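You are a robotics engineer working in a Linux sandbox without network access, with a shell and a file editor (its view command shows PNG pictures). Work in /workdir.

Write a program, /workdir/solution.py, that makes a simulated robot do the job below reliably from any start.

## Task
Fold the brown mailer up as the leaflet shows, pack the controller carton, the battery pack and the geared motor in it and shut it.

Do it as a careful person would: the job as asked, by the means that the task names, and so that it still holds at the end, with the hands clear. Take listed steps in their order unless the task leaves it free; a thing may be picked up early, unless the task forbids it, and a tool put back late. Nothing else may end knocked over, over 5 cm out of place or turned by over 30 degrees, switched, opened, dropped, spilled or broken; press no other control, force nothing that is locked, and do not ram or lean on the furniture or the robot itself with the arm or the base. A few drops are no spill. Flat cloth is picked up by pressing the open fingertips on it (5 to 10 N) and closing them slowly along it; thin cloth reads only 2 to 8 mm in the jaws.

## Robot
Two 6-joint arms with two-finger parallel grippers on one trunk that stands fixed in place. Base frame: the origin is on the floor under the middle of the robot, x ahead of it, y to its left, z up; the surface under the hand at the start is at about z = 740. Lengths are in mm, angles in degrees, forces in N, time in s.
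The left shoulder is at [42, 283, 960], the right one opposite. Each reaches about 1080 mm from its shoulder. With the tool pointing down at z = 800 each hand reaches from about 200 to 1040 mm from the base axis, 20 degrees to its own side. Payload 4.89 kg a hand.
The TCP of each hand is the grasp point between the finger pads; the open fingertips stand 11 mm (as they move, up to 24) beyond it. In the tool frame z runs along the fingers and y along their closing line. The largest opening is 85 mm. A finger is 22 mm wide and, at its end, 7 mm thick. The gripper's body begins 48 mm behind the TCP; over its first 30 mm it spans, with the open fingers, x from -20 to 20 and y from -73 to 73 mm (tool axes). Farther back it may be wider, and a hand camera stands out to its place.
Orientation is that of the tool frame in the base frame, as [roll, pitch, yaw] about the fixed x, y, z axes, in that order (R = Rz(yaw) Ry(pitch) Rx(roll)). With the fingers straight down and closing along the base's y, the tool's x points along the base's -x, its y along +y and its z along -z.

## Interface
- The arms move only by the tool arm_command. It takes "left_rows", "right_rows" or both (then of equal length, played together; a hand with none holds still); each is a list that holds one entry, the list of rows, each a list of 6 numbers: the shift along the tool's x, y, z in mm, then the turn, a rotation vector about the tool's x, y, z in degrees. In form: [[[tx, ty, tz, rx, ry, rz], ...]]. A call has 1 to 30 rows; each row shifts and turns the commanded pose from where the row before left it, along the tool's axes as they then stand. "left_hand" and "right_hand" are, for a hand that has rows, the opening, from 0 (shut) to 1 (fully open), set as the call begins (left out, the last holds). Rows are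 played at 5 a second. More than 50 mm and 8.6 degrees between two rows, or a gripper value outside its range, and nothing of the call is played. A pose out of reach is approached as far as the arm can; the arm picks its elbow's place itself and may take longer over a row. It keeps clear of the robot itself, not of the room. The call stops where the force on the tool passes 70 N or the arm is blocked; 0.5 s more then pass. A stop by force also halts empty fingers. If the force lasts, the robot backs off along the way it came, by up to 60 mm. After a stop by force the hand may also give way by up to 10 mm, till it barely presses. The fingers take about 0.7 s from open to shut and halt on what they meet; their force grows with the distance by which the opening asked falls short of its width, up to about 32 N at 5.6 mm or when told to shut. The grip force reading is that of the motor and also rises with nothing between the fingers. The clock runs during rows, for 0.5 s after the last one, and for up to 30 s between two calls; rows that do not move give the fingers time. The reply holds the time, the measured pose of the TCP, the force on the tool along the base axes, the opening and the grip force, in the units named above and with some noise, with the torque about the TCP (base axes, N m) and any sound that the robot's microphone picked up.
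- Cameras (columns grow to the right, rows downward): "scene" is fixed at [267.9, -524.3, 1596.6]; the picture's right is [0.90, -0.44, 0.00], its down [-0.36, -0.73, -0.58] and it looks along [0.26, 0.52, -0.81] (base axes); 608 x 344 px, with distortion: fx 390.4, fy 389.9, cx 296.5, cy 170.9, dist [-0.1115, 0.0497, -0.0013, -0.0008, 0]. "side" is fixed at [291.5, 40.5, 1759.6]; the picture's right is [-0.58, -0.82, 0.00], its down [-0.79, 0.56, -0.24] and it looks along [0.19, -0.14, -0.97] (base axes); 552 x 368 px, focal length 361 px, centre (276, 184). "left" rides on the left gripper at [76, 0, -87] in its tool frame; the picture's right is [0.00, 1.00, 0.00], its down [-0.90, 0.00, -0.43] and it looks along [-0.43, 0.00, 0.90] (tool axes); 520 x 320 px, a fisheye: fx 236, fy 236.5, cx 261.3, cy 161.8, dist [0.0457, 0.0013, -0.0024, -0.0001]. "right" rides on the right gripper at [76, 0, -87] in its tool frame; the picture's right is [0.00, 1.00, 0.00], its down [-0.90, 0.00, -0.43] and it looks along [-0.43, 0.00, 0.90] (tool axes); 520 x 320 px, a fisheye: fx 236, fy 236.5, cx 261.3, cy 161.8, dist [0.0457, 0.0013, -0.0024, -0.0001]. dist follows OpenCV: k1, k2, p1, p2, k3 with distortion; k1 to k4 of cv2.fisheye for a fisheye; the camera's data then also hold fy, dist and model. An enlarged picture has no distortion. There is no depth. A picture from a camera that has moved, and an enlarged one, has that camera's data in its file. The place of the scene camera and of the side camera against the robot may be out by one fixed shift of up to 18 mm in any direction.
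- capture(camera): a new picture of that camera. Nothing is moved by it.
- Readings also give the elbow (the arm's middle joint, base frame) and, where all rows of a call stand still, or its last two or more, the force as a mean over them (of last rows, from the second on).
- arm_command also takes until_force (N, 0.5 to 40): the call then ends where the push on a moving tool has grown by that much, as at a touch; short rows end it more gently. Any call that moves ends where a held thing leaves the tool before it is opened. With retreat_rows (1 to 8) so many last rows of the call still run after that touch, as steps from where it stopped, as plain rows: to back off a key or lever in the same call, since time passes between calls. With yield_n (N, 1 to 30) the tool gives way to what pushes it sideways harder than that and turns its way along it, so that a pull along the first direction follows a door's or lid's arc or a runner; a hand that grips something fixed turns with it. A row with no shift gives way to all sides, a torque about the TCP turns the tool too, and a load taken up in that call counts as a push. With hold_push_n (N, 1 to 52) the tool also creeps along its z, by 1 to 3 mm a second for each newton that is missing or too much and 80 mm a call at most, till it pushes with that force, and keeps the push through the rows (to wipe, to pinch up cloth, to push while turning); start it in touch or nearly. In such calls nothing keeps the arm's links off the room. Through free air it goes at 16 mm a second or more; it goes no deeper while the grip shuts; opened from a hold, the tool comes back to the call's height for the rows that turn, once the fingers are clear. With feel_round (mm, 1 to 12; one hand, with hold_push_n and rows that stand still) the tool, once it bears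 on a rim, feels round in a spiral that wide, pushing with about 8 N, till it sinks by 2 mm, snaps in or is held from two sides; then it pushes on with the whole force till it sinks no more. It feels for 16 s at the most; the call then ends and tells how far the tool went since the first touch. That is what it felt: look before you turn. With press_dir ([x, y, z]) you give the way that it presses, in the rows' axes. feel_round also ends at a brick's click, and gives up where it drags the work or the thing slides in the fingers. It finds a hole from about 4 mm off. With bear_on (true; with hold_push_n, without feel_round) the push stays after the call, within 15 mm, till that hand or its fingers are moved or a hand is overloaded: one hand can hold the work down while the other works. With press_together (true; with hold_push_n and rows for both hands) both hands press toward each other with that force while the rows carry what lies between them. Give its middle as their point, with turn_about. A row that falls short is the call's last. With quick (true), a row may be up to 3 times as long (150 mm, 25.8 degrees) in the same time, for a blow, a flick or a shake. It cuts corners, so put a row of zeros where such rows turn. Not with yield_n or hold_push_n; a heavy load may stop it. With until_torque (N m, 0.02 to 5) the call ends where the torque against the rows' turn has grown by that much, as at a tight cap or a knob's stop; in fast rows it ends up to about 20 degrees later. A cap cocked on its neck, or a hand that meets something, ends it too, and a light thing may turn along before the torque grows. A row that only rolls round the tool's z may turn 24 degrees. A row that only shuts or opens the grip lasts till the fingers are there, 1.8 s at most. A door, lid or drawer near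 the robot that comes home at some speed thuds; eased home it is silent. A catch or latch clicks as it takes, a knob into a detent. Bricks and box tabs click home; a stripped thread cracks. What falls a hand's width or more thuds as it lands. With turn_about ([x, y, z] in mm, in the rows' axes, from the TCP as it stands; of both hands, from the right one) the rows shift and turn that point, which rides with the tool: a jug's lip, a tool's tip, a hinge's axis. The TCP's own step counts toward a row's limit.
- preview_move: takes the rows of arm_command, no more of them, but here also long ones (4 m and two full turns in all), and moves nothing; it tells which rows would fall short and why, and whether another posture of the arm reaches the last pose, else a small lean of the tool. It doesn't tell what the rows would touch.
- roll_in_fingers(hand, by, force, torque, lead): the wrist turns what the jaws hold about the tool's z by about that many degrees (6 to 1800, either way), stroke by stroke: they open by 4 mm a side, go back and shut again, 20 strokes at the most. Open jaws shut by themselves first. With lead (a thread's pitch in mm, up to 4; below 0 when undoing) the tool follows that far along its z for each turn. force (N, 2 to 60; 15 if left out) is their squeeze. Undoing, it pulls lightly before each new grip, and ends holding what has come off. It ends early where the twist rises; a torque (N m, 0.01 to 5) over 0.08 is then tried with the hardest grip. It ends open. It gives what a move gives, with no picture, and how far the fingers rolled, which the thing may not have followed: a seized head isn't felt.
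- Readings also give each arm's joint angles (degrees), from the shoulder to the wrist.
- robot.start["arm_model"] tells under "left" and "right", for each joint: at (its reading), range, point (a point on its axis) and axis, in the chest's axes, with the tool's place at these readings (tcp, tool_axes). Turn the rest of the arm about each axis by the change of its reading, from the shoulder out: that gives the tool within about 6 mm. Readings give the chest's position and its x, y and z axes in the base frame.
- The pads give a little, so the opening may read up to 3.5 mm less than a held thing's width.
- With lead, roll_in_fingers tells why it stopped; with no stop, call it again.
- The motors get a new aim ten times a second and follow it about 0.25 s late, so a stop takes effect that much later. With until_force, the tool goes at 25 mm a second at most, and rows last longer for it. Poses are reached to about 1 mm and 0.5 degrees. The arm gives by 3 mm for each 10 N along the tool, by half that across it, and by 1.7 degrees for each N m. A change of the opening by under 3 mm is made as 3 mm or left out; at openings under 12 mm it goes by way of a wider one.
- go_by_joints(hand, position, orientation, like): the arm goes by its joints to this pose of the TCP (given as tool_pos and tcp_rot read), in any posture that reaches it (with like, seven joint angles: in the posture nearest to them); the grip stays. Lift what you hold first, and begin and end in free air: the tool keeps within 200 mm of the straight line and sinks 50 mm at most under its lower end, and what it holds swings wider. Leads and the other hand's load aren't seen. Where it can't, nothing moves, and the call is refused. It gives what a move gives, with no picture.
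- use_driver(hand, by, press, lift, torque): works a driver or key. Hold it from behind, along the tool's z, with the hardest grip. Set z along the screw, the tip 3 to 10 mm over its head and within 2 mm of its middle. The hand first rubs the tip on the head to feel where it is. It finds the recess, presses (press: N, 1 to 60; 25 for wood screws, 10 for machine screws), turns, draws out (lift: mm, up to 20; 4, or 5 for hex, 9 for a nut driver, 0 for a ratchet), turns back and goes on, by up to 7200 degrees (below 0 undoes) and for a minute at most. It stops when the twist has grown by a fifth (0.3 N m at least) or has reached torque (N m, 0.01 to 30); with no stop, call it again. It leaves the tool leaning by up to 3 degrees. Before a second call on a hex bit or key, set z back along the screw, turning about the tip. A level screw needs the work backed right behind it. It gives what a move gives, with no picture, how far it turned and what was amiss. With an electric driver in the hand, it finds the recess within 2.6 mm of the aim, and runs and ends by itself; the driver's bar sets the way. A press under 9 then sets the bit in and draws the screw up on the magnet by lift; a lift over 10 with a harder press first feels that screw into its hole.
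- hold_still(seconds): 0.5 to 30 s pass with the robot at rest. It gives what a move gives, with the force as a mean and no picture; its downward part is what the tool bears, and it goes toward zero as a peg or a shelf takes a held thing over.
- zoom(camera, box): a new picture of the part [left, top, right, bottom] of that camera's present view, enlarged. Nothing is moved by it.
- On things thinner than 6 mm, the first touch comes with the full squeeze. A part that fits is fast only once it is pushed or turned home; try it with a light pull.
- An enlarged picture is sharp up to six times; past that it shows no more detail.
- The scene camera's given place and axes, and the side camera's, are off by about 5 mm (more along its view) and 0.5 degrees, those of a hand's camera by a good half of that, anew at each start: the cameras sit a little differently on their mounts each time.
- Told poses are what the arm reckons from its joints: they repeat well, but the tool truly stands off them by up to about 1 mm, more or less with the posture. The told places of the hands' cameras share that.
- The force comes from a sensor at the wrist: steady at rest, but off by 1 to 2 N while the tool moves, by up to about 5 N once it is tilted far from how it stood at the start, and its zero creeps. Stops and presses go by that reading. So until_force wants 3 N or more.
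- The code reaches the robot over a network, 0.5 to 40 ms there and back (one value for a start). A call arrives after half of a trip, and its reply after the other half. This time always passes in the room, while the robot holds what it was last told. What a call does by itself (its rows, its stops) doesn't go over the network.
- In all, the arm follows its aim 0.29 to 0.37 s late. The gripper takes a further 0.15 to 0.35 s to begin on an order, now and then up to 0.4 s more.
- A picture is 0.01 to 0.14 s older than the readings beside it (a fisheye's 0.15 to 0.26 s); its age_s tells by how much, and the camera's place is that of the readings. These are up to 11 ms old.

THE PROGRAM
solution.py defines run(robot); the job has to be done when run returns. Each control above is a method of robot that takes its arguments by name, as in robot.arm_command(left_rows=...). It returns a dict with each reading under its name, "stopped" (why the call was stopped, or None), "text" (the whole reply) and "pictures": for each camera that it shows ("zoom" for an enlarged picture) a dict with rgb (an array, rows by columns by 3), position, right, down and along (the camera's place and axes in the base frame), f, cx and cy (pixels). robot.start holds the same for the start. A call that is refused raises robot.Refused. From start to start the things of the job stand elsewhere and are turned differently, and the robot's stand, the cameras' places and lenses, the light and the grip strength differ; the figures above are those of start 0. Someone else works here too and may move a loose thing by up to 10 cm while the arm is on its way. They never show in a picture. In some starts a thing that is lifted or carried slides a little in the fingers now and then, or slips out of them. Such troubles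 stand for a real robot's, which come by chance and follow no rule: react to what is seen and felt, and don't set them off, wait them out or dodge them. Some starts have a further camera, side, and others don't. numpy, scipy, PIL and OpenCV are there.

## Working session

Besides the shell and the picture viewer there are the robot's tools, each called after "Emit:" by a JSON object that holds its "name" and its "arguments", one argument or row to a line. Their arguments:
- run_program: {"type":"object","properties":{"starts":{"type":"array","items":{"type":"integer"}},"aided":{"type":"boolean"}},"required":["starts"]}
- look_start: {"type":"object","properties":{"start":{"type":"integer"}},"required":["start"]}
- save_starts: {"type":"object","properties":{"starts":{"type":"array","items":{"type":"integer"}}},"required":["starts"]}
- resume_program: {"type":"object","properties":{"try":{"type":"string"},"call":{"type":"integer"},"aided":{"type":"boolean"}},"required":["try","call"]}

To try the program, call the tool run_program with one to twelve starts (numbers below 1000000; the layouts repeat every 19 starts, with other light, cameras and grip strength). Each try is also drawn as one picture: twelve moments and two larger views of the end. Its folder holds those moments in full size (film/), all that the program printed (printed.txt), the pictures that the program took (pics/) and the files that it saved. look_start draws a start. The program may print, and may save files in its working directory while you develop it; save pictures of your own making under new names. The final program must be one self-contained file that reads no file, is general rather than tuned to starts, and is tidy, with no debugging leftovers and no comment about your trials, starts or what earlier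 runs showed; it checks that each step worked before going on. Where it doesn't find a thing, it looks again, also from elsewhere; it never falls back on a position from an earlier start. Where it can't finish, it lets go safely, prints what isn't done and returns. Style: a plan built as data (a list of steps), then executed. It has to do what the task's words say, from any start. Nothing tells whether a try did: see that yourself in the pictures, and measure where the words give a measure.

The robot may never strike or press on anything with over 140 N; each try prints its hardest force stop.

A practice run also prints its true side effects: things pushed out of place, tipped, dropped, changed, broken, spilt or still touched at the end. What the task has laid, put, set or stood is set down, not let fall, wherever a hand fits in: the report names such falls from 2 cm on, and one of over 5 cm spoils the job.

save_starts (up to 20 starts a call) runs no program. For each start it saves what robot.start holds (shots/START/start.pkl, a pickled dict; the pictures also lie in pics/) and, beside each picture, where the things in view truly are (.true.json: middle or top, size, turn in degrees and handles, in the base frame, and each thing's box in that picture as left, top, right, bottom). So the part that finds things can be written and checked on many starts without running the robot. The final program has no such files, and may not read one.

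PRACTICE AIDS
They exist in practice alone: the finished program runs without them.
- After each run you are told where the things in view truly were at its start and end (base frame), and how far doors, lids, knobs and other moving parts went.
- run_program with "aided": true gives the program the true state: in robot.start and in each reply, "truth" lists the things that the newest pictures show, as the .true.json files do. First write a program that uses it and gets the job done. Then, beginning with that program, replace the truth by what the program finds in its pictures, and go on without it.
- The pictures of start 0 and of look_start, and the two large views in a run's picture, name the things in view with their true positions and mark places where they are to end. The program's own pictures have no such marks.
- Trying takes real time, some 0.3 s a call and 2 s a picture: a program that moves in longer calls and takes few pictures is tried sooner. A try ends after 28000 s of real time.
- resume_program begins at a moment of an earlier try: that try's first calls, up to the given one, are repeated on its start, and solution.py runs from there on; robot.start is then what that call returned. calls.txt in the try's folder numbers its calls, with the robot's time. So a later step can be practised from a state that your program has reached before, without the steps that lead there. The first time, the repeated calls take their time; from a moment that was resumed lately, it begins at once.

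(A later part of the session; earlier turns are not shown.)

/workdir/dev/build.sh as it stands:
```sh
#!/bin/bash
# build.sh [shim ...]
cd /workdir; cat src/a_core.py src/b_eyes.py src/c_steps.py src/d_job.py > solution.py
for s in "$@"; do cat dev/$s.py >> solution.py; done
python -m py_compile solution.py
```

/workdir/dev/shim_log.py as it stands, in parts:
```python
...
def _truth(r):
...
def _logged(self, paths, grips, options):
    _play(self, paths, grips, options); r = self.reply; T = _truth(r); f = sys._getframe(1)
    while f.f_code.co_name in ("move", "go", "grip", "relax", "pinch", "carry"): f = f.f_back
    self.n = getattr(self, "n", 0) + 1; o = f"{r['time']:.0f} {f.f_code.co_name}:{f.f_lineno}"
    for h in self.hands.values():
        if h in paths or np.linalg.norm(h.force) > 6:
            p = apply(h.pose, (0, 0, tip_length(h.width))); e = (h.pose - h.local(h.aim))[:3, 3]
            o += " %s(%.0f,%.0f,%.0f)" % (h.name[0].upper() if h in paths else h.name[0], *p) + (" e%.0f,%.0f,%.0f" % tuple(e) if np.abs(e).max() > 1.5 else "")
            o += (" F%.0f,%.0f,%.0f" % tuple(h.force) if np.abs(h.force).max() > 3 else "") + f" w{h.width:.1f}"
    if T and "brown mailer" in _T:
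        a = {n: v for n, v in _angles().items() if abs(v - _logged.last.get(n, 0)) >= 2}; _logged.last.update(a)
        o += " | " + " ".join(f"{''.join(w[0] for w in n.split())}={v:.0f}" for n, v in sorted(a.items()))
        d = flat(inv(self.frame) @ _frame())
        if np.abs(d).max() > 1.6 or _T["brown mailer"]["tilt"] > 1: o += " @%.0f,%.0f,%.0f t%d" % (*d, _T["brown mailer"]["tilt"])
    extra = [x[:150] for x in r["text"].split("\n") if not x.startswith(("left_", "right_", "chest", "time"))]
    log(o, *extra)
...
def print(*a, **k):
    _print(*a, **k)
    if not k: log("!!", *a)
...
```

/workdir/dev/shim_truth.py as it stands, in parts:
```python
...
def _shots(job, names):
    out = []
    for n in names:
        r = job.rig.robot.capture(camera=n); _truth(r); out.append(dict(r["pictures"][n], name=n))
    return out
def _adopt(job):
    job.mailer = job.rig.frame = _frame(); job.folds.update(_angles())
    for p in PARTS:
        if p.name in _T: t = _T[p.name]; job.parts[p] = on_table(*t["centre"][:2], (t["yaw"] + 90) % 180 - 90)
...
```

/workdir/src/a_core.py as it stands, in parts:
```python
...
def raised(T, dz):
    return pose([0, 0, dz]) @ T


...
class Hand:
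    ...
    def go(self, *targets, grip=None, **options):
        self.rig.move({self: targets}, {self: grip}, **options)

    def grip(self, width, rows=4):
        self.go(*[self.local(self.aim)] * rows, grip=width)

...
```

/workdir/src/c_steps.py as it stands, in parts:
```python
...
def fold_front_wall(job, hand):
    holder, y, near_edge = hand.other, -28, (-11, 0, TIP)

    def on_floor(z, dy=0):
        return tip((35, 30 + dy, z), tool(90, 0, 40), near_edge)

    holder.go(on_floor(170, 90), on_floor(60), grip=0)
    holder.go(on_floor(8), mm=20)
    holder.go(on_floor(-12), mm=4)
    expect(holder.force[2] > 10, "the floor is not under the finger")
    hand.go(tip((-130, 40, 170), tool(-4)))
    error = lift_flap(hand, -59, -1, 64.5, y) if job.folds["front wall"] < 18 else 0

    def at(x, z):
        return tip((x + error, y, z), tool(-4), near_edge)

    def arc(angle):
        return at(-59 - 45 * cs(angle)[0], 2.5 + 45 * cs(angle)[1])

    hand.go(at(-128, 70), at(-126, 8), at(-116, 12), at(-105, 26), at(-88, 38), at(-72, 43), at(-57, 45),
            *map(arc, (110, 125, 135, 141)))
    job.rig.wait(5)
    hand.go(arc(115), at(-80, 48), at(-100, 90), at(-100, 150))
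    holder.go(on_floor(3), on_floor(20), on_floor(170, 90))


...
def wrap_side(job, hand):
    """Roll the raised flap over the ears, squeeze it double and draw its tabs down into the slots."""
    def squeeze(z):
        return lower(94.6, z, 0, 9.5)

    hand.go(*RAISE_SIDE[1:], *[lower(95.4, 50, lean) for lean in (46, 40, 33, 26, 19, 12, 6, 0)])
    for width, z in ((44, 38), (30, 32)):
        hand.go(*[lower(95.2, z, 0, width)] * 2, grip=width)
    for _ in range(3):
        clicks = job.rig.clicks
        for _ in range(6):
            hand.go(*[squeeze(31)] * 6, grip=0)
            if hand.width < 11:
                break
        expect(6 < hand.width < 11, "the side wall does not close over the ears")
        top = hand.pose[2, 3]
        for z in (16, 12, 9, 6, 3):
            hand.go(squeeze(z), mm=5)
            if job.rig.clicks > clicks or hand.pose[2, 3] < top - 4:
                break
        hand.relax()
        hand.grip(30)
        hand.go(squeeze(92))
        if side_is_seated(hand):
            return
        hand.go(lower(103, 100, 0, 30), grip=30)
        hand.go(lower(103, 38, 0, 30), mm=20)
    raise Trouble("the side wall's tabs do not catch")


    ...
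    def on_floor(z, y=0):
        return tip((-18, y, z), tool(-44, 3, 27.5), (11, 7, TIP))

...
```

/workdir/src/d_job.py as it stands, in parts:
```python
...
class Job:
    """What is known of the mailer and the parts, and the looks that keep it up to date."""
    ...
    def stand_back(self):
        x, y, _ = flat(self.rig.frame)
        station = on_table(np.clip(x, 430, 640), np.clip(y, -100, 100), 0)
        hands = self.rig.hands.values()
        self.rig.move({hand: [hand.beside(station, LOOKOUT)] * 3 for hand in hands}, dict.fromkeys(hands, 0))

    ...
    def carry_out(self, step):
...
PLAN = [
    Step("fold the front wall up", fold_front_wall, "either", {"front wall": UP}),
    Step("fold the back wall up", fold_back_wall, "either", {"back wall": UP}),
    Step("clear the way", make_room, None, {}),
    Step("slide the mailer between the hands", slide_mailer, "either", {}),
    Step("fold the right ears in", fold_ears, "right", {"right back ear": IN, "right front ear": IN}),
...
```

```bash
cd /workdir/runs/057_start0; ls; head -165 log.txt | cut -c1-200
```

```text
calls.txt
film
film.png
log.txt
looks.pkl
pics
printed.txt
solution.py
3 _survey:917 L(429,190,445) w0.0 R(430,191,446) w0.0 |  @381,-74,0 t0 left joints allow a turn about the tool's z of: [190.0, -160.0] right joints allow a turn about the tool's z of: [160.0, -180.0]
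6 stand_back:771 L(50,160,309) w0.0 R(49,161,310) w0.0 |  left joints allow a turn about the tool's z of: [100.0, -250.0] right joints allow a turn about the tool's z of: [270.0, -70.0]
   seen [381. -74.   0.] 
== fold the front wall up
12 fold_front_wall:283 L(34,22,67) w0.0 |  left joints allow a turn about the tool's z of: [290.0, -50.0]
13 fold_front_wall:284 L(36,22,15) w0.0 |  left joints allow a turn about the tool's z of: [290.0, -50.0]
15 fold_front_wall:285 L(35,22,9) e0,0,14 F-7,1,38 w0.0 |  left joints allow a turn about the tool's z of: [290.0, -50.0]
18 fold_front_wall:287 l(36,22,9) e0,0,14 F-7,1,39 w0.0 R(-131,41,170) w0.0 |  right joints allow a turn about the tool's z of: [140.0, -200.0]
20 lift_flap:257 l(36,22,9) e0,0,14 F-6,2,39 w0.0 R(-142,-26,70) w0.0 |  right joints allow a turn about the tool's z of: [130.0, -210.0]
21 lift_flap:258 l(36,21,9) e0,0,14 F-6,4,39 w0.0 R(-141,-27,7) w0.0 |  right joints allow a turn about the tool's z of: [130.0, -210.0]
22 lift_flap:259 l(36,21,9) e0,0,14 F-6,4,39 w0.0 R(-139,-26,0) F-1,2,3 w0.0 |  right joints allow a turn about the tool's z of: [130.0, -210.0]
23 lift_flap:262 l(36,21,9) e0,0,14 F-6,4,39 w0.0 R(-135,-26,0) e-2,1,1 F-4,2,4 w0.0 |  right joints allow a turn about the tool's z of: [130.0, -210.0]
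24 lift_flap:262 l(36,21,9) e1,0,14 F-5,3,38 w0.0 R(-134,-26,0) e-5,1,1 F-14,1,4 w0.0 |  right joints allow a turn about the tool's z of: [130.0, -210.0]
25 lift_flap:269 R(-134,-26,2) e-36,2,-49 w0.0 |  @4,0,0 t0 right joints allow a turn about the tool's z of: [130.0, -210.0] stops so far: 1, the hardest at 70 N stopped in row 2 (left hand): the forc
!! fold the front wall up: stopped in row 2 (left hand): the force on the tool passed its limit at 70 N (the readings are from after the stop); the commanded pose is now the measured one
26 let_go:776 L(37,22,10) F-1,1,3 w0.0 |  @4,0,0 t0 left joints allow a turn about the tool's z of: [290.0, -50.0] stops so far: 1, the hardest at 70 N
27 let_go:776 R(-133,-27,3) w0.0 |  @4,0,0 t0 right joints allow a turn about the tool's z of: [130.0, -210.0] stops so far: 1, the hardest at 70 N
30 let_go:787 L(36,67,262) w0.0 |  @4,0,0 t0 left joints allow a turn about the tool's z of: [280.0, -60.0] stops so far: 1, the hardest at 70 N
32 let_go:787 R(-130,-26,256) w0.0 |  @4,0,0 t0 right joints allow a turn about the tool's z of: [130.0, -210.0] stops so far: 1, the hardest at 70 N
38 stand_back:771 L(49,159,310) w0.0 R(48,161,311) w0.0 |  @4,0,0 t0 left joints allow a turn about the tool's z of: [100.0, -250.0] right joints allow a turn about the tool's z of: [270.0, -70.0] sto
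   seen [385. -74.   0.] 
44 fold_front_wall:283 L(35,22,67) w0.0 |  left joints allow a turn about the tool's z of: [290.0, -50.0] stops so far: 1, the hardest at 70 N
45 fold_front_wall:284 L(35,22,15) w0.0 |  left joints allow a turn about the tool's z of: [290.0, -50.0] stops so far: 1, the hardest at 70 N
47 fold_front_wall:285 L(35,22,9) e0,1,14 F-7,2,38 w0.0 |  left joints allow a turn about the tool's z of: [290.0, -50.0] stops so far: 1, the hardest at 70 N
50 fold_front_wall:287 l(35,22,9) e0,1,14 F-7,1,38 w0.0 R(-131,41,171) w0.0 |  right joints allow a turn about the tool's z of: [140.0, -200.0] stops so far: 1, the hardest at 70 N
51 lift_flap:257 l(35,22,9) e0,1,14 F-8,1,38 w0.0 R(-141,-27,72) w0.0 |  right joints allow a turn about the tool's z of: [130.0, -210.0] stops so far: 1, the hardest at 70 N
53 lift_flap:258 l(36,22,9) e0,1,14 F-7,1,38 w0.0 R(-141,-27,8) w0.0 |  right joints allow a turn about the tool's z of: [130.0, -210.0] stops so far: 1, the hardest at 70 N
54 lift_flap:259 l(36,22,9) e0,1,14 F-7,1,38 w0.0 R(-139,-26,1) w0.0 |  right joints allow a turn about the tool's z of: [130.0, -210.0] stops so far: 1, the hardest at 70 N
55 lift_flap:262 l(36,22,9) e0,1,14 F-7,1,38 w0.0 R(-135,-27,0) e-2,0,1 F-5,0,1 w0.0 |  right joints allow a turn about the tool's z of: [130.0, -210.0] stops so far: 1, the hardest at 70 N
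56 lift_flap:262 l(36,22,9) e1,1,14 F-4,1,37 w0.0 R(-134,-27,0) e-4,1,1 F-13,2,4 w0.0 |  right joints allow a turn about the tool's z of: [130.0, -210.0] stops so far: 1, the hardest at 70 N
57 lift_flap:269 l(37,22,9) e2,1,14 F-2,2,37 w0.0 R(-99,-27,54) e-2,0,2 F-5,0,3 w0.0 | fw=62 @2,0,0 t0 right joints allow a turn about the tool's z of: [140.0, -210.0] stops so far: 1, the hardest at 
58 lift_flap:271 l(37,22,9) e2,1,14 F-2,1,37 w0.0 R(-139,-27,70) e-0,1,2 w0.0 | fw=28 @2,0,0 t0 right joints allow a turn about the tool's z of: [130.0, -210.0] stops so far: 1, the hardest at 70 N
61 fold_front_wall:296 l(37,22,9) e2,1,14 F-2,2,37 w0.0 R(-36,-27,34) e-1,-0,3 F-6,-1,4 w0.0 | fw=136 lfe=-2 rfe=-2 @2,0,0 t0 right joints allow a turn about the tool's z of: [140.0, -200.0] stops so 
70 fold_front_wall:299 l(37,22,9) e2,1,14 F-2,2,37 w0.0 R(-110,-27,151) w0.0 | fw=79 @3,0,0 t0 right joints allow a turn about the tool's z of: [130.0, -210.0] stops so far: 1, the hardest at 70 N
72 fold_front_wall:300 L(35,111,177) w0.0 |  @2,0,1 t0 left joints allow a turn about the tool's z of: [280.0, -70.0] stops so far: 1, the hardest at 70 N
77 stand_back:771 L(45,159,311) w0.0 R(45,160,311) w0.0 |  @2,0,1 t0 left joints allow a turn about the tool's z of: [100.0, -250.0] right joints allow a turn about the tool's z of: [270.0, -70.0] sto
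   seen [387. -74.   1.] fw=79
== fold the back wall up
80 take_front_wall:239 L(-66,49,97) w44.5 |  left joints allow a turn about the tool's z of: [120.0, -220.0] stops so far: 1, the hardest at 70 N
81 take_front_wall:240 L(-58,31,11) w44.5 |  left joints allow a turn about the tool's z of: [120.0, -220.0] stops so far: 1, the hardest at 70 N
84 take_front_wall:241 L(-58,31,9) w2.9 | fw=90 left joints allow a turn about the tool's z of: [120.0, -220.0] stops so far: 1, the hardest at 70 N
85 fold_back_wall:308 L(-55,29,8) e4,-1,10 F3,-2,24 w2.9 |  @4,-0,0 t0 left joints allow a turn about the tool's z of: [120.0, -220.0] stops so far: 1, the hardest at 70 N
88 fold_back_wall:309 l(-55,29,8) e4,-1,9 F4,-1,24 w2.9 R(230,41,172) e0,1,2 w0.0 |  @4,-0,0 t0 right joints allow a turn about the tool's z of: [160.0, -190.0] stops so far: 1, the hardest at 70 N
90 lift_flap:257 l(-55,29,8) e4,-1,9 F3,-2,24 w2.9 R(313,-30,73) e-1,0,3 w0.0 |  @4,-0,0 t0 right joints allow a turn about the tool's z of: [150.0, -190.0] stops so far: 1, the hardest at 70 N
91 lift_flap:258 l(-55,29,8) e4,-1,9 F3,-1,24 w2.9 R(314,-31,9) e0,0,3 w0.0 |  @4,-0,0 t0 right joints allow a turn about the tool's z of: [150.0, -190.0] stops so far: 1, the hardest at 70 N
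92 lift_flap:259 l(-55,29,8) e4,-1,9 F4,-0,23 w2.9 R(313,-30,2) e1,1,3 w0.0 |  @4,-0,0 t0 right joints allow a turn about the tool's z of: [150.0, -190.0] stops so far: 1, the hardest at 70 N
93 lift_flap:262 l(-57,29,8) e2,-1,9 F-1,1,26 w2.9 R(311,-30,4) e5,1,4 F11,-0,1 w0.0 |  @2,-0,0 t0 right joints allow a turn about the tool's z of: [150.0, -190.0] stops so far: 1, the hardest at 70 N
94 lift_flap:262 l(-57,29,8) e1,-1,9 F-3,1,25 w2.9 R(310,-30,4) e5,1,4 F13,0,0 w0.0 |  right joints allow a turn about the tool's z of: [150.0, -190.0] stops so far: 1, the hardest at 70 N
95 lift_flap:269 l(-59,29,8) e0,-1,9 F-6,1,25 w2.9 R(280,-30,52) e3,1,6 F8,3,6 w0.0 | tf=58 right joints allow a turn about the tool's z of: [150.0, -190.0] stops so far: 1, the hardest at 70 N
96 lift_flap:271 l(-59,29,8) e0,-1,9 F-6,1,25 w2.9 R(311,-30,65) e-1,1,3 w0.0 | tf=25 right joints allow a turn about the tool's z of: [150.0, -190.0] stops so far: 1, the hardest at 70 N
99 fold_back_wall:323 l(-59,29,8) e0,-1,9 F-6,0,24 w2.9 R(266,-30,67) e-1,1,3 w0.0 |  right joints allow a turn about the tool's z of: [240.0, -100.0] stops so far: 1, the hardest at 70 N
101 fold_back_wall:324 l(-59,29,8) e0,-1,9 F-6,-0,25 w2.9 R(266,-30,9) e-0,0,2 w64.3 |  right joints allow a turn about the tool's z of: [240.0, -100.0] stops so far: 1, the hardest at 70 N
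102 fold_back_wall:325 l(-59,29,8) e0,-1,9 F-6,-0,26 w2.9 R(232,-29,28) e2,1,6 F6,0,5 w65.6 | tf=65 right joints allow a turn about the tool's z of: [240.0, -110.0] stops so far: 1, the hardest at 70 
103 fold_back_wall:326 l(-59,29,8) e0,-1,9 F-6,1,26 w2.9 R(240,-30,12) e1,0,4 F3,1,2 w30.4 | tf=73 right joints allow a turn about the tool's z of: [240.0, -110.0] stops so far: 1, the hardest at 70 N
105 fold_back_wall:327 l(-59,29,8) e0,-1,9 F-5,-0,23 w2.9 R(239,-30,9) e0,0,5 F-1,-1,5 w2.9 | tf=90 right joints allow a turn about the tool's z of: [240.0, -110.0] stops so far: 1, the hardest at 70 
106 fold_back_wall:328 l(-59,29,8) e0,-1,9 F-6,0,26 w2.9 R(239,-29,9) e0,0,5 F-1,0,5 w2.9 |  right joints allow a turn about the tool's z of: [240.0, -110.0] stops so far: 1, the hardest at 70 N
107 leave_front_wall:245 L(-58,29,8) F-1,-0,5 w2.9 r(239,-29,9) e0,1,5 F-2,1,6 w2.9 |  left joints allow a turn about the tool's z of: [120.0, -220.0] stops so far: 1, the hardest at 70 N
109 leave_front_wall:246 L(-62,48,95) w35.8 r(239,-29,9) e1,1,5 F-1,1,8 w2.9 | fw=79 left joints allow a turn about the tool's z of: [120.0, -220.0] stops so far: 1, the hardest at 70 N
112 fold_back_wall:330 L(-14,137,15) w49.9 r(239,-29,9) e1,1,5 F-2,2,8 w2.9 |  left joints allow a turn about the tool's z of: [100.0, -250.0] stops so far: 1, the hardest at 70 N
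115 fold_back_wall:331 L(-14,138,8) e2,0,10 F-4,2,31 w51.5 |  left joints allow a turn about the tool's z of: [100.0, -250.0] stops so far: 1, the hardest at 70 N
117 fold_back_wall:332 l(-14,137,8) e1,0,10 F-3,2,30 w51.2 R(9,-29,177) e-2,1,3 F1,-2,4 w2.9 | bw=88 l=29 tf=-26 right joints allow a turn about the tool's z of: [230.0, -120.0] stops so far: 1, the h
119 fold_back_wall:333 l(-14,137,8) e1,0,10 F-4,1,30 w51.2 R(-98,-30,96) e-2,0,3 F-2,-4,4 w2.9 | bw=134 l=25 tf=-34 right joints allow a turn about the tool's z of: [200.0, -140.0] stops so far: 1, th
127 fold_back_wall:335 l(-14,137,8) e1,0,10 F-4,0,31 w51.2 R(77,-29,187) e-1,1,4 F0,1,4 w3.2 | bw=72 l=19 tf=-1 right joints allow a turn about the tool's z of: [230.0, -110.0] stops so far: 1, the ha
130 fold_back_wall:336 l(-14,137,8) e2,0,10 F-3,0,30 w51.2 R(77,-29,188) e-1,1,4 w40.0 | l=13 right joints allow a turn about the tool's z of: [230.0, -110.0] stops so far: 1, the hardest at 70 N
132 fold_back_wall:337 L(-15,166,65) e0,-1,-2 w49.3 R(77,-28,295) e-0,2,1 w40.0 |  left joints allow a turn about the tool's z of: [90.0, -250.0] right joints allow a turn about the tool's z of: [230.
133 fold_back_wall:337 L(-16,167,67) w49.3 R(78,-30,295) w40.0 |  left joints allow a turn about the tool's z of: [90.0, -250.0] right joints allow a turn about the tool's z of: [230.0, -110.0] stops 
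135 stand_back:771 L(76,160,310) w0.0 R(76,160,310) w0.0 |  left joints allow a turn about the tool's z of: [100.0, -250.0] right joints allow a turn about the tool's z of: [270.0, -70.0] stops so far
   seen [354. -63.   0.] bw=74 fw=79 l=13
== clear the way
136 stand_back:771 L(75,160,310) w0.0 R(75,160,310) w0.0 |  left joints allow a turn about the tool's z of: [100.0, -250.0] right joints allow a turn about the tool's z of: [270.0, -70.0] stops so far
   seen [354. -63.   0.] bw=74 fw=79 l=13
== slide the mailer between the hands
139 take_front_wall:239 R(-67,63,96) w44.2 |  right joints allow a turn about the tool's z of: [240.0, -100.0] stops so far: 1, the hardest at 70 N
141 take_front_wall:240 R(-60,46,10) w44.2 |  right joints allow a turn about the tool's z of: [240.0, -110.0] stops so far: 1, the hardest at 70 N
143 take_front_wall:241 R(-60,45,8) w2.9 | fw=90 right joints allow a turn about the tool's z of: [240.0, -110.0] stops so far: 1, the hardest at 70 N
144 slide_mailer:343 R(-60,45,8) w2.9 |  right joints allow a turn about the tool's z of: [240.0, -100.0] stops so far: 1, the hardest at 70 N
146 leave_front_wall:245 R(-60,45,8) F-2,1,8 w2.9 | bw=70 right joints allow a turn about the tool's z of: [240.0, -100.0] stops so far: 1, the hardest at 70 N
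149 leave_front_wall:246 R(-64,63,94) e-1,-0,-2 w35.8 | fw=79 right joints allow a turn about the tool's z of: [240.0, -100.0] stops so far: 1, the hardest at 70 N
152 stand_back:771 L(-1,160,310) w0.0 R(-1,160,310) w0.0 |  left joints allow a turn about the tool's z of: [90.0, -250.0] right joints allow a turn about the tool's z of: [270.0, -80.0] stops so far:
   seen [439. -63.   0.] bw=70 fw=79 l=12
== fold the right ears in
154 take_front_wall:239 L(-67,64,97) w44.2 |  left joints allow a turn about the tool's z of: [110.0, -230.0] stops so far: 1, the hardest at 70 N
156 take_front_wall:240 L(-59,46,11) w44.2 |  left joints allow a turn about the tool's z of: [120.0, -230.0] stops so far: 1, the hardest at 70 N
158 take_front_wall:241 L(-59,45,9) w2.9 | fw=90 left joints allow a turn about the tool's z of: [120.0, -230.0] stops so far: 1, the hardest at 70 N
159 fold_ears:356 L(-59,45,8) e-0,0,9 F-5,4,26 w2.9 |  left joints allow a turn about the tool's z of: [120.0, -230.0] stops so far: 1, the hardest at 70 N
163 fold_ears:359 l(-59,45,8) e-0,-0,9 F-5,2,26 w2.9 R(101,140,26) w0.0 |  right joints allow a turn about the tool's z of: [180.0, -160.0] stops so far: 1, the hardest at 70 N
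166 fold_ears:360 l(-59,45,8) e-0,-0,9 F-5,3,26 w2.9 R(37,59,26) w0.0 | rbe=149 right joints allow a turn about the tool's z of: [160.0, -180.0] stops so far: 1, the hardest at 70 N
174 fold_ears:362 l(-59,45,8) e-0,-0,9 F-4,3,26 w2.9 R(32,189,106) w0.0 | bw=68 rbe=86 right joints allow a turn about the tool's z of: [190.0, -150.0] stops so far: 1, the hardest at 70 N
176 fold_ears:359 l(-59,45,8) e0,-0,9 F-4,3,26 w2.9 R(-93,130,26) w0.0 |  right joints allow a turn about the tool's z of: [180.0, -160.0] stops so far: 1, the hardest at 70 N
178 fold_ears:360 l(-59,45,8) e-0,-0,9 F-4,3,24 w2.9 R(-29,61,26) w0.0 | rfe=150 right joints allow a turn about the tool's z of: [170.0, -170.0] stops so far: 1, the hardest at 70 N
186 fold_ears:362 l(-59,44,8) e0,-0,9 F-4,3,26 w2.9 R(-32,192,106) w0.0 | rfe=86 right joints allow a turn about the tool's z of: [190.0, -150.0] stops so far: 1, the hardest at 70 N
187 leave_front_wall:245 L(-60,45,8) w2.9 |  left joints allow a turn about the tool's z of: [120.0, -230.0] stops so far: 1, the hardest at 70 N
189 leave_front_wall:246 L(-64,63,95) w35.8 | fw=79 left joints allow a turn about the tool's z of: [110.0, -230.0] stops so far: 1, the hardest at 70 N
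193 stand_back:771 L(-0,160,310) w0.0 R(-0,160,310) w0.0 |  left joints allow a turn about the tool's z of: [90.0, -250.0] right joints allow a turn about the tool's z of: [270.0, -70.0] stops so far:
   seen [438. -62.   0.] bw=68 fw=79 l=12 rbe=86 rfe=86
== fold the left ears in
195 take_front_wall:239 R(-67,63,97) w44.2 |  right joints allow a turn about the tool's z of: [240.0, -100.0] stops so far: 1, the hardest at 70 N
197 take_front_wall:240 R(-59,46,11) w44.2 |  right joints allow a turn about the tool's z of: [240.0, -100.0] stops so far: 1, the hardest at 70 N
199 take_front_wall:241 R(-59,45,9) w2.9 | fw=90 right joints allow a turn about the tool's z of: [240.0, -100.0] stops so far: 1, the hardest at 70 N
200 fold_ears:356 R(-59,45,9) e-0,0,10 F-6,2,28 w2.9 |  right joints allow a turn about the tool's z of: [240.0, -100.0] stops so far: 1, the hardest at 70 N
204 fold_ears:359 L(101,141,26) w0.0 r(-59,45,8) e0,0,10 F-5,2,28 w2.9 |  left joints allow a turn about the tool's z of: [190.0, -160.0] stops so far: 1, the hardest at 70 N
207 fold_ears:360 L(37,60,26) w0.0 r(-59,45,8) e0,0,9 F-5,3,28 w2.9 | lbe=148 left joints allow a turn about the tool's z of: [200.0, -140.0] stops so far: 1, the hardest at 70 N
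214 fold_ears:362 L(32,190,106) w0.0 r(-59,45,8) e0,0,9 F-5,2,28 w2.9 | lbe=85 left joints allow a turn about the tool's z of: [180.0, -170.0] stops so far: 1, the hardest at 70 N
217 fold_ears:359 L(-93,130,26) w0.0 r(-59,45,8) e0,0,9 F-5,2,28 w2.9 |  left joints allow a turn about the tool's z of: [190.0, -160.0] stops so far: 1, the hardest at 70 N
220 fold_ears:360 L(-28,62,26) w0.0 r(-58,45,8) e0,0,9 F-4,2,27 w2.9 | lfe=149 left joints allow a turn about the tool's z of: [190.0, -150.0] stops so far: 1, the hardest at 70 N
227 fold_ears:362 L(-32,193,106) w0.0 r(-58,45,8) e1,0,9 F-4,3,26 w2.9 | lfe=86 left joints allow a turn about the tool's z of: [170.0, -170.0] stops so far: 1, the hardest at 70 N
228 leave_front_wall:245 R(-60,45,8) w2.9 |  right joints allow a turn about the tool's z of: [240.0, -100.0] stops so far: 1, the hardest at 70 N
230 leave_front_wall:246 R(-63,63,96) w35.8 | fw=79 right joints allow a turn about the tool's z of: [240.0, -100.0] stops so far: 1, the hardest at 70 N
234 stand_back:771 L(-0,160,310) w0.0 R(-1,160,310) w0.0 |  left joints allow a turn about the tool's z of: [90.0, -250.0] right joints allow a turn about the tool's z of: [270.0, -80.0] stops so far:
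   seen [437. -63.   0.] bw=68 fw=80 lbe=85 lfe=86 l=12 rbe=86 rfe=86
== crease the left side
236 take_front_wall:239 R(-67,64,97) w43.5 |  right joints allow a turn about the tool's z of: [240.0, -100.0] stops so far: 1, the hardest at 70 N
238 take_front_wall:240 R(-59,46,11) w43.5 |  right joints allow a turn about the tool's z of: [240.0, -100.0] stops so far: 1, the hardest at 70 N
240 take_front_wall:241 R(-59,45,9) w2.9 | fw=90 right joints allow a turn about the tool's z of: [240.0, -100.0] stops so far: 1, the hardest at 70 N
243 get_under_side:383 L(-0,257,75) w54.7 |  left joints allow a turn about the tool's z of: [170.0, -170.0] stops so far: 1, the hardest at 70 N
245 get_under_side:384 R(-59,51,25) w2.9 | row=18 @-1,-6,0 t20 right joints allow a turn about the tool's z of: [250.0, -90.0] stops so far: 1, the hardest at 70 N
246 get_under_side:385 L(0,227,85) w54.7 | liw=2 low=5 lwt=2 @0,-6,0 t20 left joints allow a turn about the tool's z of: [170.0, -170.0] stops so far: 1, the hardest at 70 N
248 get_under_side:386 L(0,194,70) w54.7 R(-60,45,9) w3.2 | liw=7 low=47 lwt=8 row=6 left joints allow a turn about the tool's z of: [170.0, -170.0] right joints allow a turn about the tool's z of: [2
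250 get_under_side:388 R(-59,45,8) e-1,0,9 F-4,4,27 w3.2 |  right joints allow a turn about the tool's z of: [240.0, -100.0] stops so far: 1, the hardest at 70 N
251 crease_side:394 L(-1,111,91) w54.7 r(-59,45,8) e-0,0,9 F-4,3,26 w3.2 | lbe=89 lfe=89 low=88 left joints allow a turn about the tool's z of: [190.0, -160.0] stops so far: 1, the hardest at 70 N
256 crease_side:396 L(-1,245,138) w54.7 r(-59,45,8) e-0,0,9 F-2,2,26 w3.2 | lfe=86 liw=1 low=45 lwt=1 left joints allow a turn about the tool's z of: [170.0, -170.0] stops so far: 1, the hardest at 70
257 leave_front_wall:245 R(-60,46,9) F1,1,5 w2.9 |  right joints allow a turn about the tool's z of: [240.0, -100.0] stops so far: 1, the hardest at 70 N
260 leave_front_wall:246 R(-63,63,96) w35.8 | fw=79 right joints allow a turn about the tool's z of: [240.0, -100.0] stops so far: 1, the hardest at 70 N
263 stand_back:771 L(0,160,310) w0.0 R(-0,160,310) w0.0 | lbe=85 left joints allow a turn about the tool's z of: [90.0, -250.0] right joints allow a turn about the tool's z of: [270.0, -70.0] stops so
   seen [436. -63.   0.] bw=68 fw=80 lbe=85 lfe=86 low=45 l=12 rbe=85 rfe=86 row=5
== lock the left side wall
267 lock_first_side:465 R(1,91,95) w30.1 |  right joints allow a turn about the tool's z of: [150.0, -190.0] stops so far: 1, the hardest at 70 N
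269 lock_first_side:466 L(4,91,74) w76.5 |  left joints allow a turn about the tool's z of: [110.0, -230.0] stops so far: 1, the hardest at 70 N
271 lock_first_side:467 L(5,90,63) e1,0,2 F0,-1,8 w67.8 | bw=77 fw=87 left joints allow a turn about the tool's z of: [110.0, -230.0] stops so far: 1, the hardest at 70 N
273 lock_first_side:468 L(2,91,63) e0,0,3 F-0,-0,4 w54.4 | bw=80 fw=80 l=9 left joints allow a turn about the tool's z of: [110.0, -230.0] stops so far: 1, the hardest at 70 N stopped in row 2 (left h
274 lock_first_side:468 L(3,90,63) e0,-0,2 F1,1,8 w54.7 R(0,91,95) w30.1 |  left joints allow a turn about the tool's z of: [110.0, -230.0] right joints allow a turn about the tool's z of: [150.0, -19
276 lock_first_side:469 L(1,89,56) e1,-0,3 F0,-1,8 w37.1 | bw=88 fw=91 l=-3 left joints allow a turn about the tool's z of: [110.0, -230.0] stops so far: 1, the hardest at 70 N
277 lock_first_side:470 l(1,90,56) e1,-0,3 F0,-0,9 w37.1 R(0,91,21) w30.1 |  right joints allow a turn about the tool's z of: [150.0, -190.0] stops so far: 1, the hardest at 70 N
279 lock_first_side:471 l(1,90,56) e1,-0,3 F1,-1,8 w37.1 R(0,90,20) w3.2 | rbe=89 rfe=89 right joints allow a turn about the tool's z of: [150.0, -190.0] stops so far: 1, the hardest at 70 N
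280 lock_first_side:472 L(-24,90,139) w35.8 | l=3 left joints allow a turn about the tool's z of: [110.0, -230.0] stops so far: 1, the hardest at 70 N
282 lock_first_side:473 R(0,90,16) e-1,-1,12 F-6,1,34 w3.2 | bw=92 right joints allow a turn about the tool's z of: [150.0, -190.0] stops so far: 1, the hardest at 70 N
285 lean_lid_back:446 L(-5,-15,152) w0.0 r(0,90,16) e-1,-1,12 F-6,1,33 w3.2 |  left joints allow a turn about the tool's z of: [210.0, -130.0] stops so far: 1, the hardest at 70 N
287 lean_lid_back:447 L(124,-15,128) w0.0 r(0,90,16) e-1,-1,12 F-6,1,34 w3.2 | l=-54 left joints allow a turn about the tool's z of: [200.0, -140.0] stops so far: 1, the hardest at 70 N
291 lean_lid_back:449 L(4,-15,157) w0.0 r(1,90,15) e-0,-1,12 F-4,2,32 w3.2 | l=-28 left joints allow a turn about the tool's z of: [210.0, -130.0] stops so far: 1, the hardest at 70 N
294 lock_first_side:477 L(-14,-11,15) w0.0 r(1,90,15) e-0,-1,12 F-5,0,32 w3.2 | lbe=88 lfe=88 left joints allow a turn about the tool's z of: [160.0, -180.0] stops so far: 1, the hardest at 70 N
296 lock_first_side:478 L(-14,-11,5) e1,1,20 F-8,5,53 w0.0 r(1,90,15) e-0,-1,12 F-2,1,31 w3.2 |  left joints allow a turn about the tool's z of: [160.0, -180.0] stops so far: 1, the hardest at 70 N
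297 lock_first_side:479 l(-14,-11,5) e1,0,20 F-9,5,55 w0.0 R(1,90,15) F4,1,1 w3.2 |  right joints allow a turn about the tool's z of: [150.0, -190.0] stops so far: 1, the hardest at 70 N
298 lock_first_side:485 l(-14,-11,5) e1,0,20 F-9,5,54 w0.0 R(1,90,16) e0,0,-4 F8,2,-4 w3.2 |  right joints allow a turn about the tool's z of: [150.0, -190.0] stops so far: 1, the hardest at 70 N
299 lock_first_side:485 l(-14,-11,5) e1,0,20 F-9,5,54 w0.0 R(1,90,18) e0,0,-5 F5,1,-6 w2.9 | bw=90 lbe=86 lfe=86 right joints allow a turn about the tool's z of: [150.0, -190.0] stops so far: 1, the h
300 lock_first_side:485 l(-14,-11,5) e1,0,20 F-9,5,55 w0.0 R(0,90,22) e-1,0,-5 F8,1,-15 w2.9 | bw=86 fw=85 right joints allow a turn about the tool's z of: [150.0, -190.0] stops so far: 1, the hardest
301 lock_first_side:486 l(-14,-11,5) e1,0,20 F-9,4,54 w0.0 R(0,90,22) w2.9 |  @2,-1,0 t0 right joints allow a turn about the tool's z of: [150.0, -190.0] stops so far: 1, the hardest at 70 N
304 lock_first_side:487 L(-10,200,170) w0.0 |  left joints allow a turn about the tool's z of: [180.0, -160.0] stops so far: 1, the hardest at 70 N
306 lock_first_side:489 L(-0,194,70) w55.7 | low=53 left joints allow a turn about the tool's z of: [170.0, -170.0] stops so far: 1, the hardest at 70 N
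309 wrap_side:405 L(0,67,51) w55.7 | lbe=90 lfe=90 liw=13 low=90 lwt=97 left joints allow a turn about the tool's z of: [210.0, -140.0] stops so far: 1, the hardest at 70 N
310 wrap_side:407 L(1,73,38) F0,-1,3 w44.8 | liw=30 left joints allow a turn about the tool's z of: [210.0, -140.0] stops so far: 1, the hardest at 70 N
312 wrap_side:407 L(1,80,32) w31.4 | liw=50 left joints allow a turn about the tool's z of: [200.0, -140.0] stops so far: 1, the hardest at 70 N
314 wrap_side:411 L(1,87,32) e1,-2,1 F1,-4,1 w19.2 | liw=73 lwt=91 @1,2,0 t0 left joints allow a turn about the tool's z of: [200.0, -140.0] stops so far: 1, the hardest at 70 N
315 wrap_side:411 L(1,88,32) e1,-2,1 F1,-3,2 w19.2 |  @1,2,0 t0 left joints allow a turn about the tool's z of: [200.0, -140.0] stops so far: 1, the hardest at 70 N
317 wrap_side:411 L(1,88,32) e1,-2,1 F1,-4,2 w18.9 | liw=76 lwt=89 @1,2,0 t0 left joints allow a turn about the tool's z of: [200.0, -140.0] stops so far: 1, the hardest at 70 N
319 wrap_side:411 L(1,88,32) F0,-3,4 w18.2 |  @1,2,0 t0 left joints allow a turn about the tool's z of: [200.0, -140.0] stops so far: 1, the hardest at 70 N
321 wrap_side:411 L(1,88,32) F-0,-2,6 w17.9 | liw=80 lwt=86 @1,2,0 t0 left joints allow a turn about the tool's z of: [200.0, -140.0] stops so far: 1, the hardest at 70 N
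323 wrap_side:411 L(1,89,32) F1,-2,4 w17.6 | liw=82 @1,2,0 t0 left joints allow a turn about the tool's z of: [200.0, -140.0] stops so far: 1, the hardest at 70 N
!! lock the left side wall: the side wall does not close over the ears
323 let_go:776 L(1,89,32) F-1,1,5 w16.6 | liw=86 lwt=82 @1,2,0 t0 left joints allow a turn about the tool's z of: [200.0, -140.0] stops so far: 1, the hardest at 70 N
324 let_go:776 R(0,90,22) w3.2 |  @2,1,0 t0 right joints allow a turn about the tool's z of: [150.0, -190.0] stops so far: 1, the hardest at 70 N
326 let_go:784 L(2,87,33) e1,-2,-0 w38.4 | liw=71 low=88 lwt=79 @2,1,0 t0 left joints allow a turn about the tool's z of: [200.0, -140.0] stops so far: 1, the hardest at 70 N
329 let_go:787 L(-4,88,257) w38.1 | lbe=85 lfe=86 left joints allow a turn about the tool's z of: [200.0, -140.0] stops so far: 1, the hardest at 70 N
330 let_go:784 R(0,90,22) w25.0 | bw=70 fw=79 rbe=86 rfe=87 right joints allow a turn about the tool's z of: [150.0, -190.0] stops so far: 1, the hardest at 70 N
333 let_go:787 R(-5,90,256) w25.0 | liw=49 low=51 lwt=54 right joints allow a turn about the tool's z of: [150.0, -190.0] stops so far: 1, the hardest at 70 N
336 stand_back:771 L(0,160,309) w0.0 R(-1,160,309) w0.0 |  left joints allow a turn about the tool's z of: [90.0, -250.0] right joints allow a turn about the tool's z of: [270.0, -70.0] stops so far: 
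```

```bash
cd /workdir; sed -i 's/if not x.startswith(("left_", "right_", "chest", "time"))\]/if not x.startswith(("left", "right", "chest", "time", "stops so"))]/; s/x\[:150\]/x[:90]/' dev/shim_log.py
awk '$0 ~ /26[0-9]\.|30[4-9]\./' runs/057_start0/calls.txt | cut -c1-100 | head -20
cat > dev/shim_resume.py <<'EOF'


# ======================= dev: resume
def resumed(robot):
    job = Job(robot); _truth(robot.start); job.folds = {n: 0 for n in ("front wall", "back wall", "lid", "tuck flap")}
    _shots(job, ("scene",)); _adopt(job); job.blank = job.mailer
    return job, job.rig.hands["left"], job.rig.hands["right"]
def steps(job, first, last=99):
    for step in PLAN[first:last + 1]:
        if not job.carry_out(step): print("gave up", step.name); return
EOF
python - <<'EOF'
s=open('/workdir/src/c_steps.py').read()
s=s.replace('''    for width, z in ((44, 38), (30, 32)):''','''    for width, z in ((44, 38), (32, 26), (26, 17)):''')
s=s.replace("hand.go(*[squeeze(31)] * 6, grip=0)","hand.go(*[squeeze(16)] * 6, grip=0)").replace("for z in (16, 12, 9, 6, 3):","for z in (2, -2, -5, -8):")
s=s.replace("holder.go(on_floor(-12), mm=4)","holder.go(on_floor(-8), mm=4)")
open('/workdir/src/c_steps.py','w').write(s)
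EOF
cat > dev/x.py <<'EOF'
def run(robot):
    job, L, R = resumed(robot)
    wrap_side(job, L); R.grip(30); R.go(raised(R.pose, 90)); job.stand_back(); job.see_mailer({})
    steps(job, 8)
EOF
dev/build.sh shim_log shim_truth shim_resume x
```

```text
134 260.0 s arm_command
135 263.4 s arm_command
136 263.4 s capture
137 263.4 s capture
138 266.7 s arm_command
139 269.3 s arm_command
159 304.3 s arm_command
160 305.9 s arm_command
161 309.1 s arm_command
```

Emit:
{"name": "resume_program", "arguments": {
  "try": "runs/057_start0",
  "call": 160,
  "aided": true
}}

```text
start 0: the program ran to its end; ended at 587 s after 177 calls; force stops 1, the hardest at 70 N; side effects: none; picture: runs/058_start0/film.png
truly, at the start (base frame, mm): brown mailer middle [381.0, -74.0, 741.0], turned -90.0 degrees; controller carton middle [560.0, -345.0, 749.0], turned 126.0 degrees; brown mailer inside top [385.0, -74.0, 743.0], turned -90.0 degrees; battery pack middle [342.0, 295.0, 749.0], turned -75.0 degrees; geared motor middle [551.0, 264.0, 749.0], turned 178.0 degrees; brown mailer left inner wall middle [380.0, 124.0, 741.0], turned to 0.0 degrees (shut 90.0, open 0.0); brown mailer left back ear middle [471.0, 43.0, 741.0], turned to 0.0 degrees (shut 90.0, open 0.0); brown mailer left wall top middle [380.0, 88.0, 741.0], turned to 0.0 degrees (shut 90.0, open 0.0); brown mailer left lid wing middle [562.0, 34.0, 741.0], turned to 0.0 degrees (shut 90.0, open 0.0); brown mailer left outer wall middle [380.0, 52.0, 741.0], turned to -0.0 degrees (shut 90.0, open 0.0); brown mailer right lid wing middle [564.0, -178.0, 741.0], turned to 0.0 degrees (shut 90.0, open 0.0); leaflet middle [833.0, -64.0, 873.0], turned -90.0 degrees; brown mailer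 right back ear middle [472.0, -189.0, 741.0], turned to 0.0 degrees (shut 90.0, open 0.0); brown mailer left front ear middle [290.0, 42.0, 741.0], turned to -0.0 degrees (shut 90.0, open 0.0); brown mailer tuck flap middle [649.0, -72.0, 741.0], turned to -0.0 degrees (shut 90.0, open 0.0); brown mailer back wall middle [473.0, -73.0, 741.0], turned to -0.0 degrees (shut 90.0, open 0.0)
truly, at the end (base frame, mm): brown mailer middle [444.0, -67.0, 741.0], turned -90.0 degrees; controller carton middle [448.0, -115.0, 752.0], turned 179.0 degrees; brown mailer inside top [448.0, -67.0, 743.0], turned -90.0 degrees; battery pack middle [448.0, -13.0, 752.0], turned 2.0 degrees; geared motor middle [448.0, -59.0, 752.0], turned -179.0 degrees; brown mailer right wall top middle [444.0, -157.0, 806.0], turned to 93.6 degrees (shut 90.0, open 0.0); brown mailer left wall top middle [444.0, 23.0, 806.0], turned to 91.8 degrees (shut 90.0, open 0.0); brown mailer right lid wing middle [445.0, -149.0, 780.0], turned to 89.7 degrees (shut 90.0, open 0.0); brown mailer left lid wing middle [444.0, 15.0, 780.0], turned to 89.1 degrees (shut 90.0, open 0.0); brown mailer right outer wall middle [444.0, -161.0, 774.0], turned to 89.6 degrees (shut 90.0, open 0.0); brown mailer left outer wall middle [444.0, 26.0, 774.0], turned to 89.6 degrees (shut 90.0, open 0.0); brown mailer right inner wall middle [444.0, -154.0, 774.0], turned to 85.8 degrees (shut 90.0, open 0.0); brown mailer left inner wall middle [444.0, 19.0, 774.0], turned to 87.6 degrees (shut 90.0, open 0.0); brown mailer right front ear middle [411.0, -157.0, 773.0], turned to 89.5 degrees (shut 90.0, open 0.0); brown mailer right back ear middle [476.0, -157.0, 772.0], turned to 89.5 degrees (shut 90.0, open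 0.0); brown mailer left front ear middle [411.0, 23.0, 773.0], turned to 89.5 degrees (shut 90.0, open 0.0)
truly, parts that move: brown mailer left inner wall turns from 90 (shut) to 0 (open) degrees: 0 at the start, -0.1 to 109.8 on the way, 87.6 at the end; brown mailer left back ear turns from 90 (shut) to 0 (open) degrees: 0 at the start, -0.1 to 147.8 on the way, 89.5 at the end; brown mailer left wall top turns from 90 (shut) to 0 (open) degrees: 0 at the start, -0.1 to 97.4 on the way, 91.8 at the end; brown mailer left lid wing turns from 90 (shut) to 0 (open) degrees: 0 at the start, -0.6 to 151.1 on the way, 89.1 at the end; brown mailer left outer wall turns from 90 (shut) to 0 (open) degrees: -0 at the start, -0.1 to 90.4 on the way, 89.6 at the end; brown mailer right lid wing turns from 90 (shut) to 0 (open) degrees: 0 at the start, 0 to 155.5 on the way, 89.7 at the end; brown mailer right back ear turns from 90 (shut) to 0 (open) degrees: 0 at the start, -0.1 to 148.9 on the way, 89.5 at the end; brown mailer left front ear turns from 90 (shut) to 0 (open) degrees: -0 at the start, -3.4 to 149.4 on the way, 89.5 at the end
```

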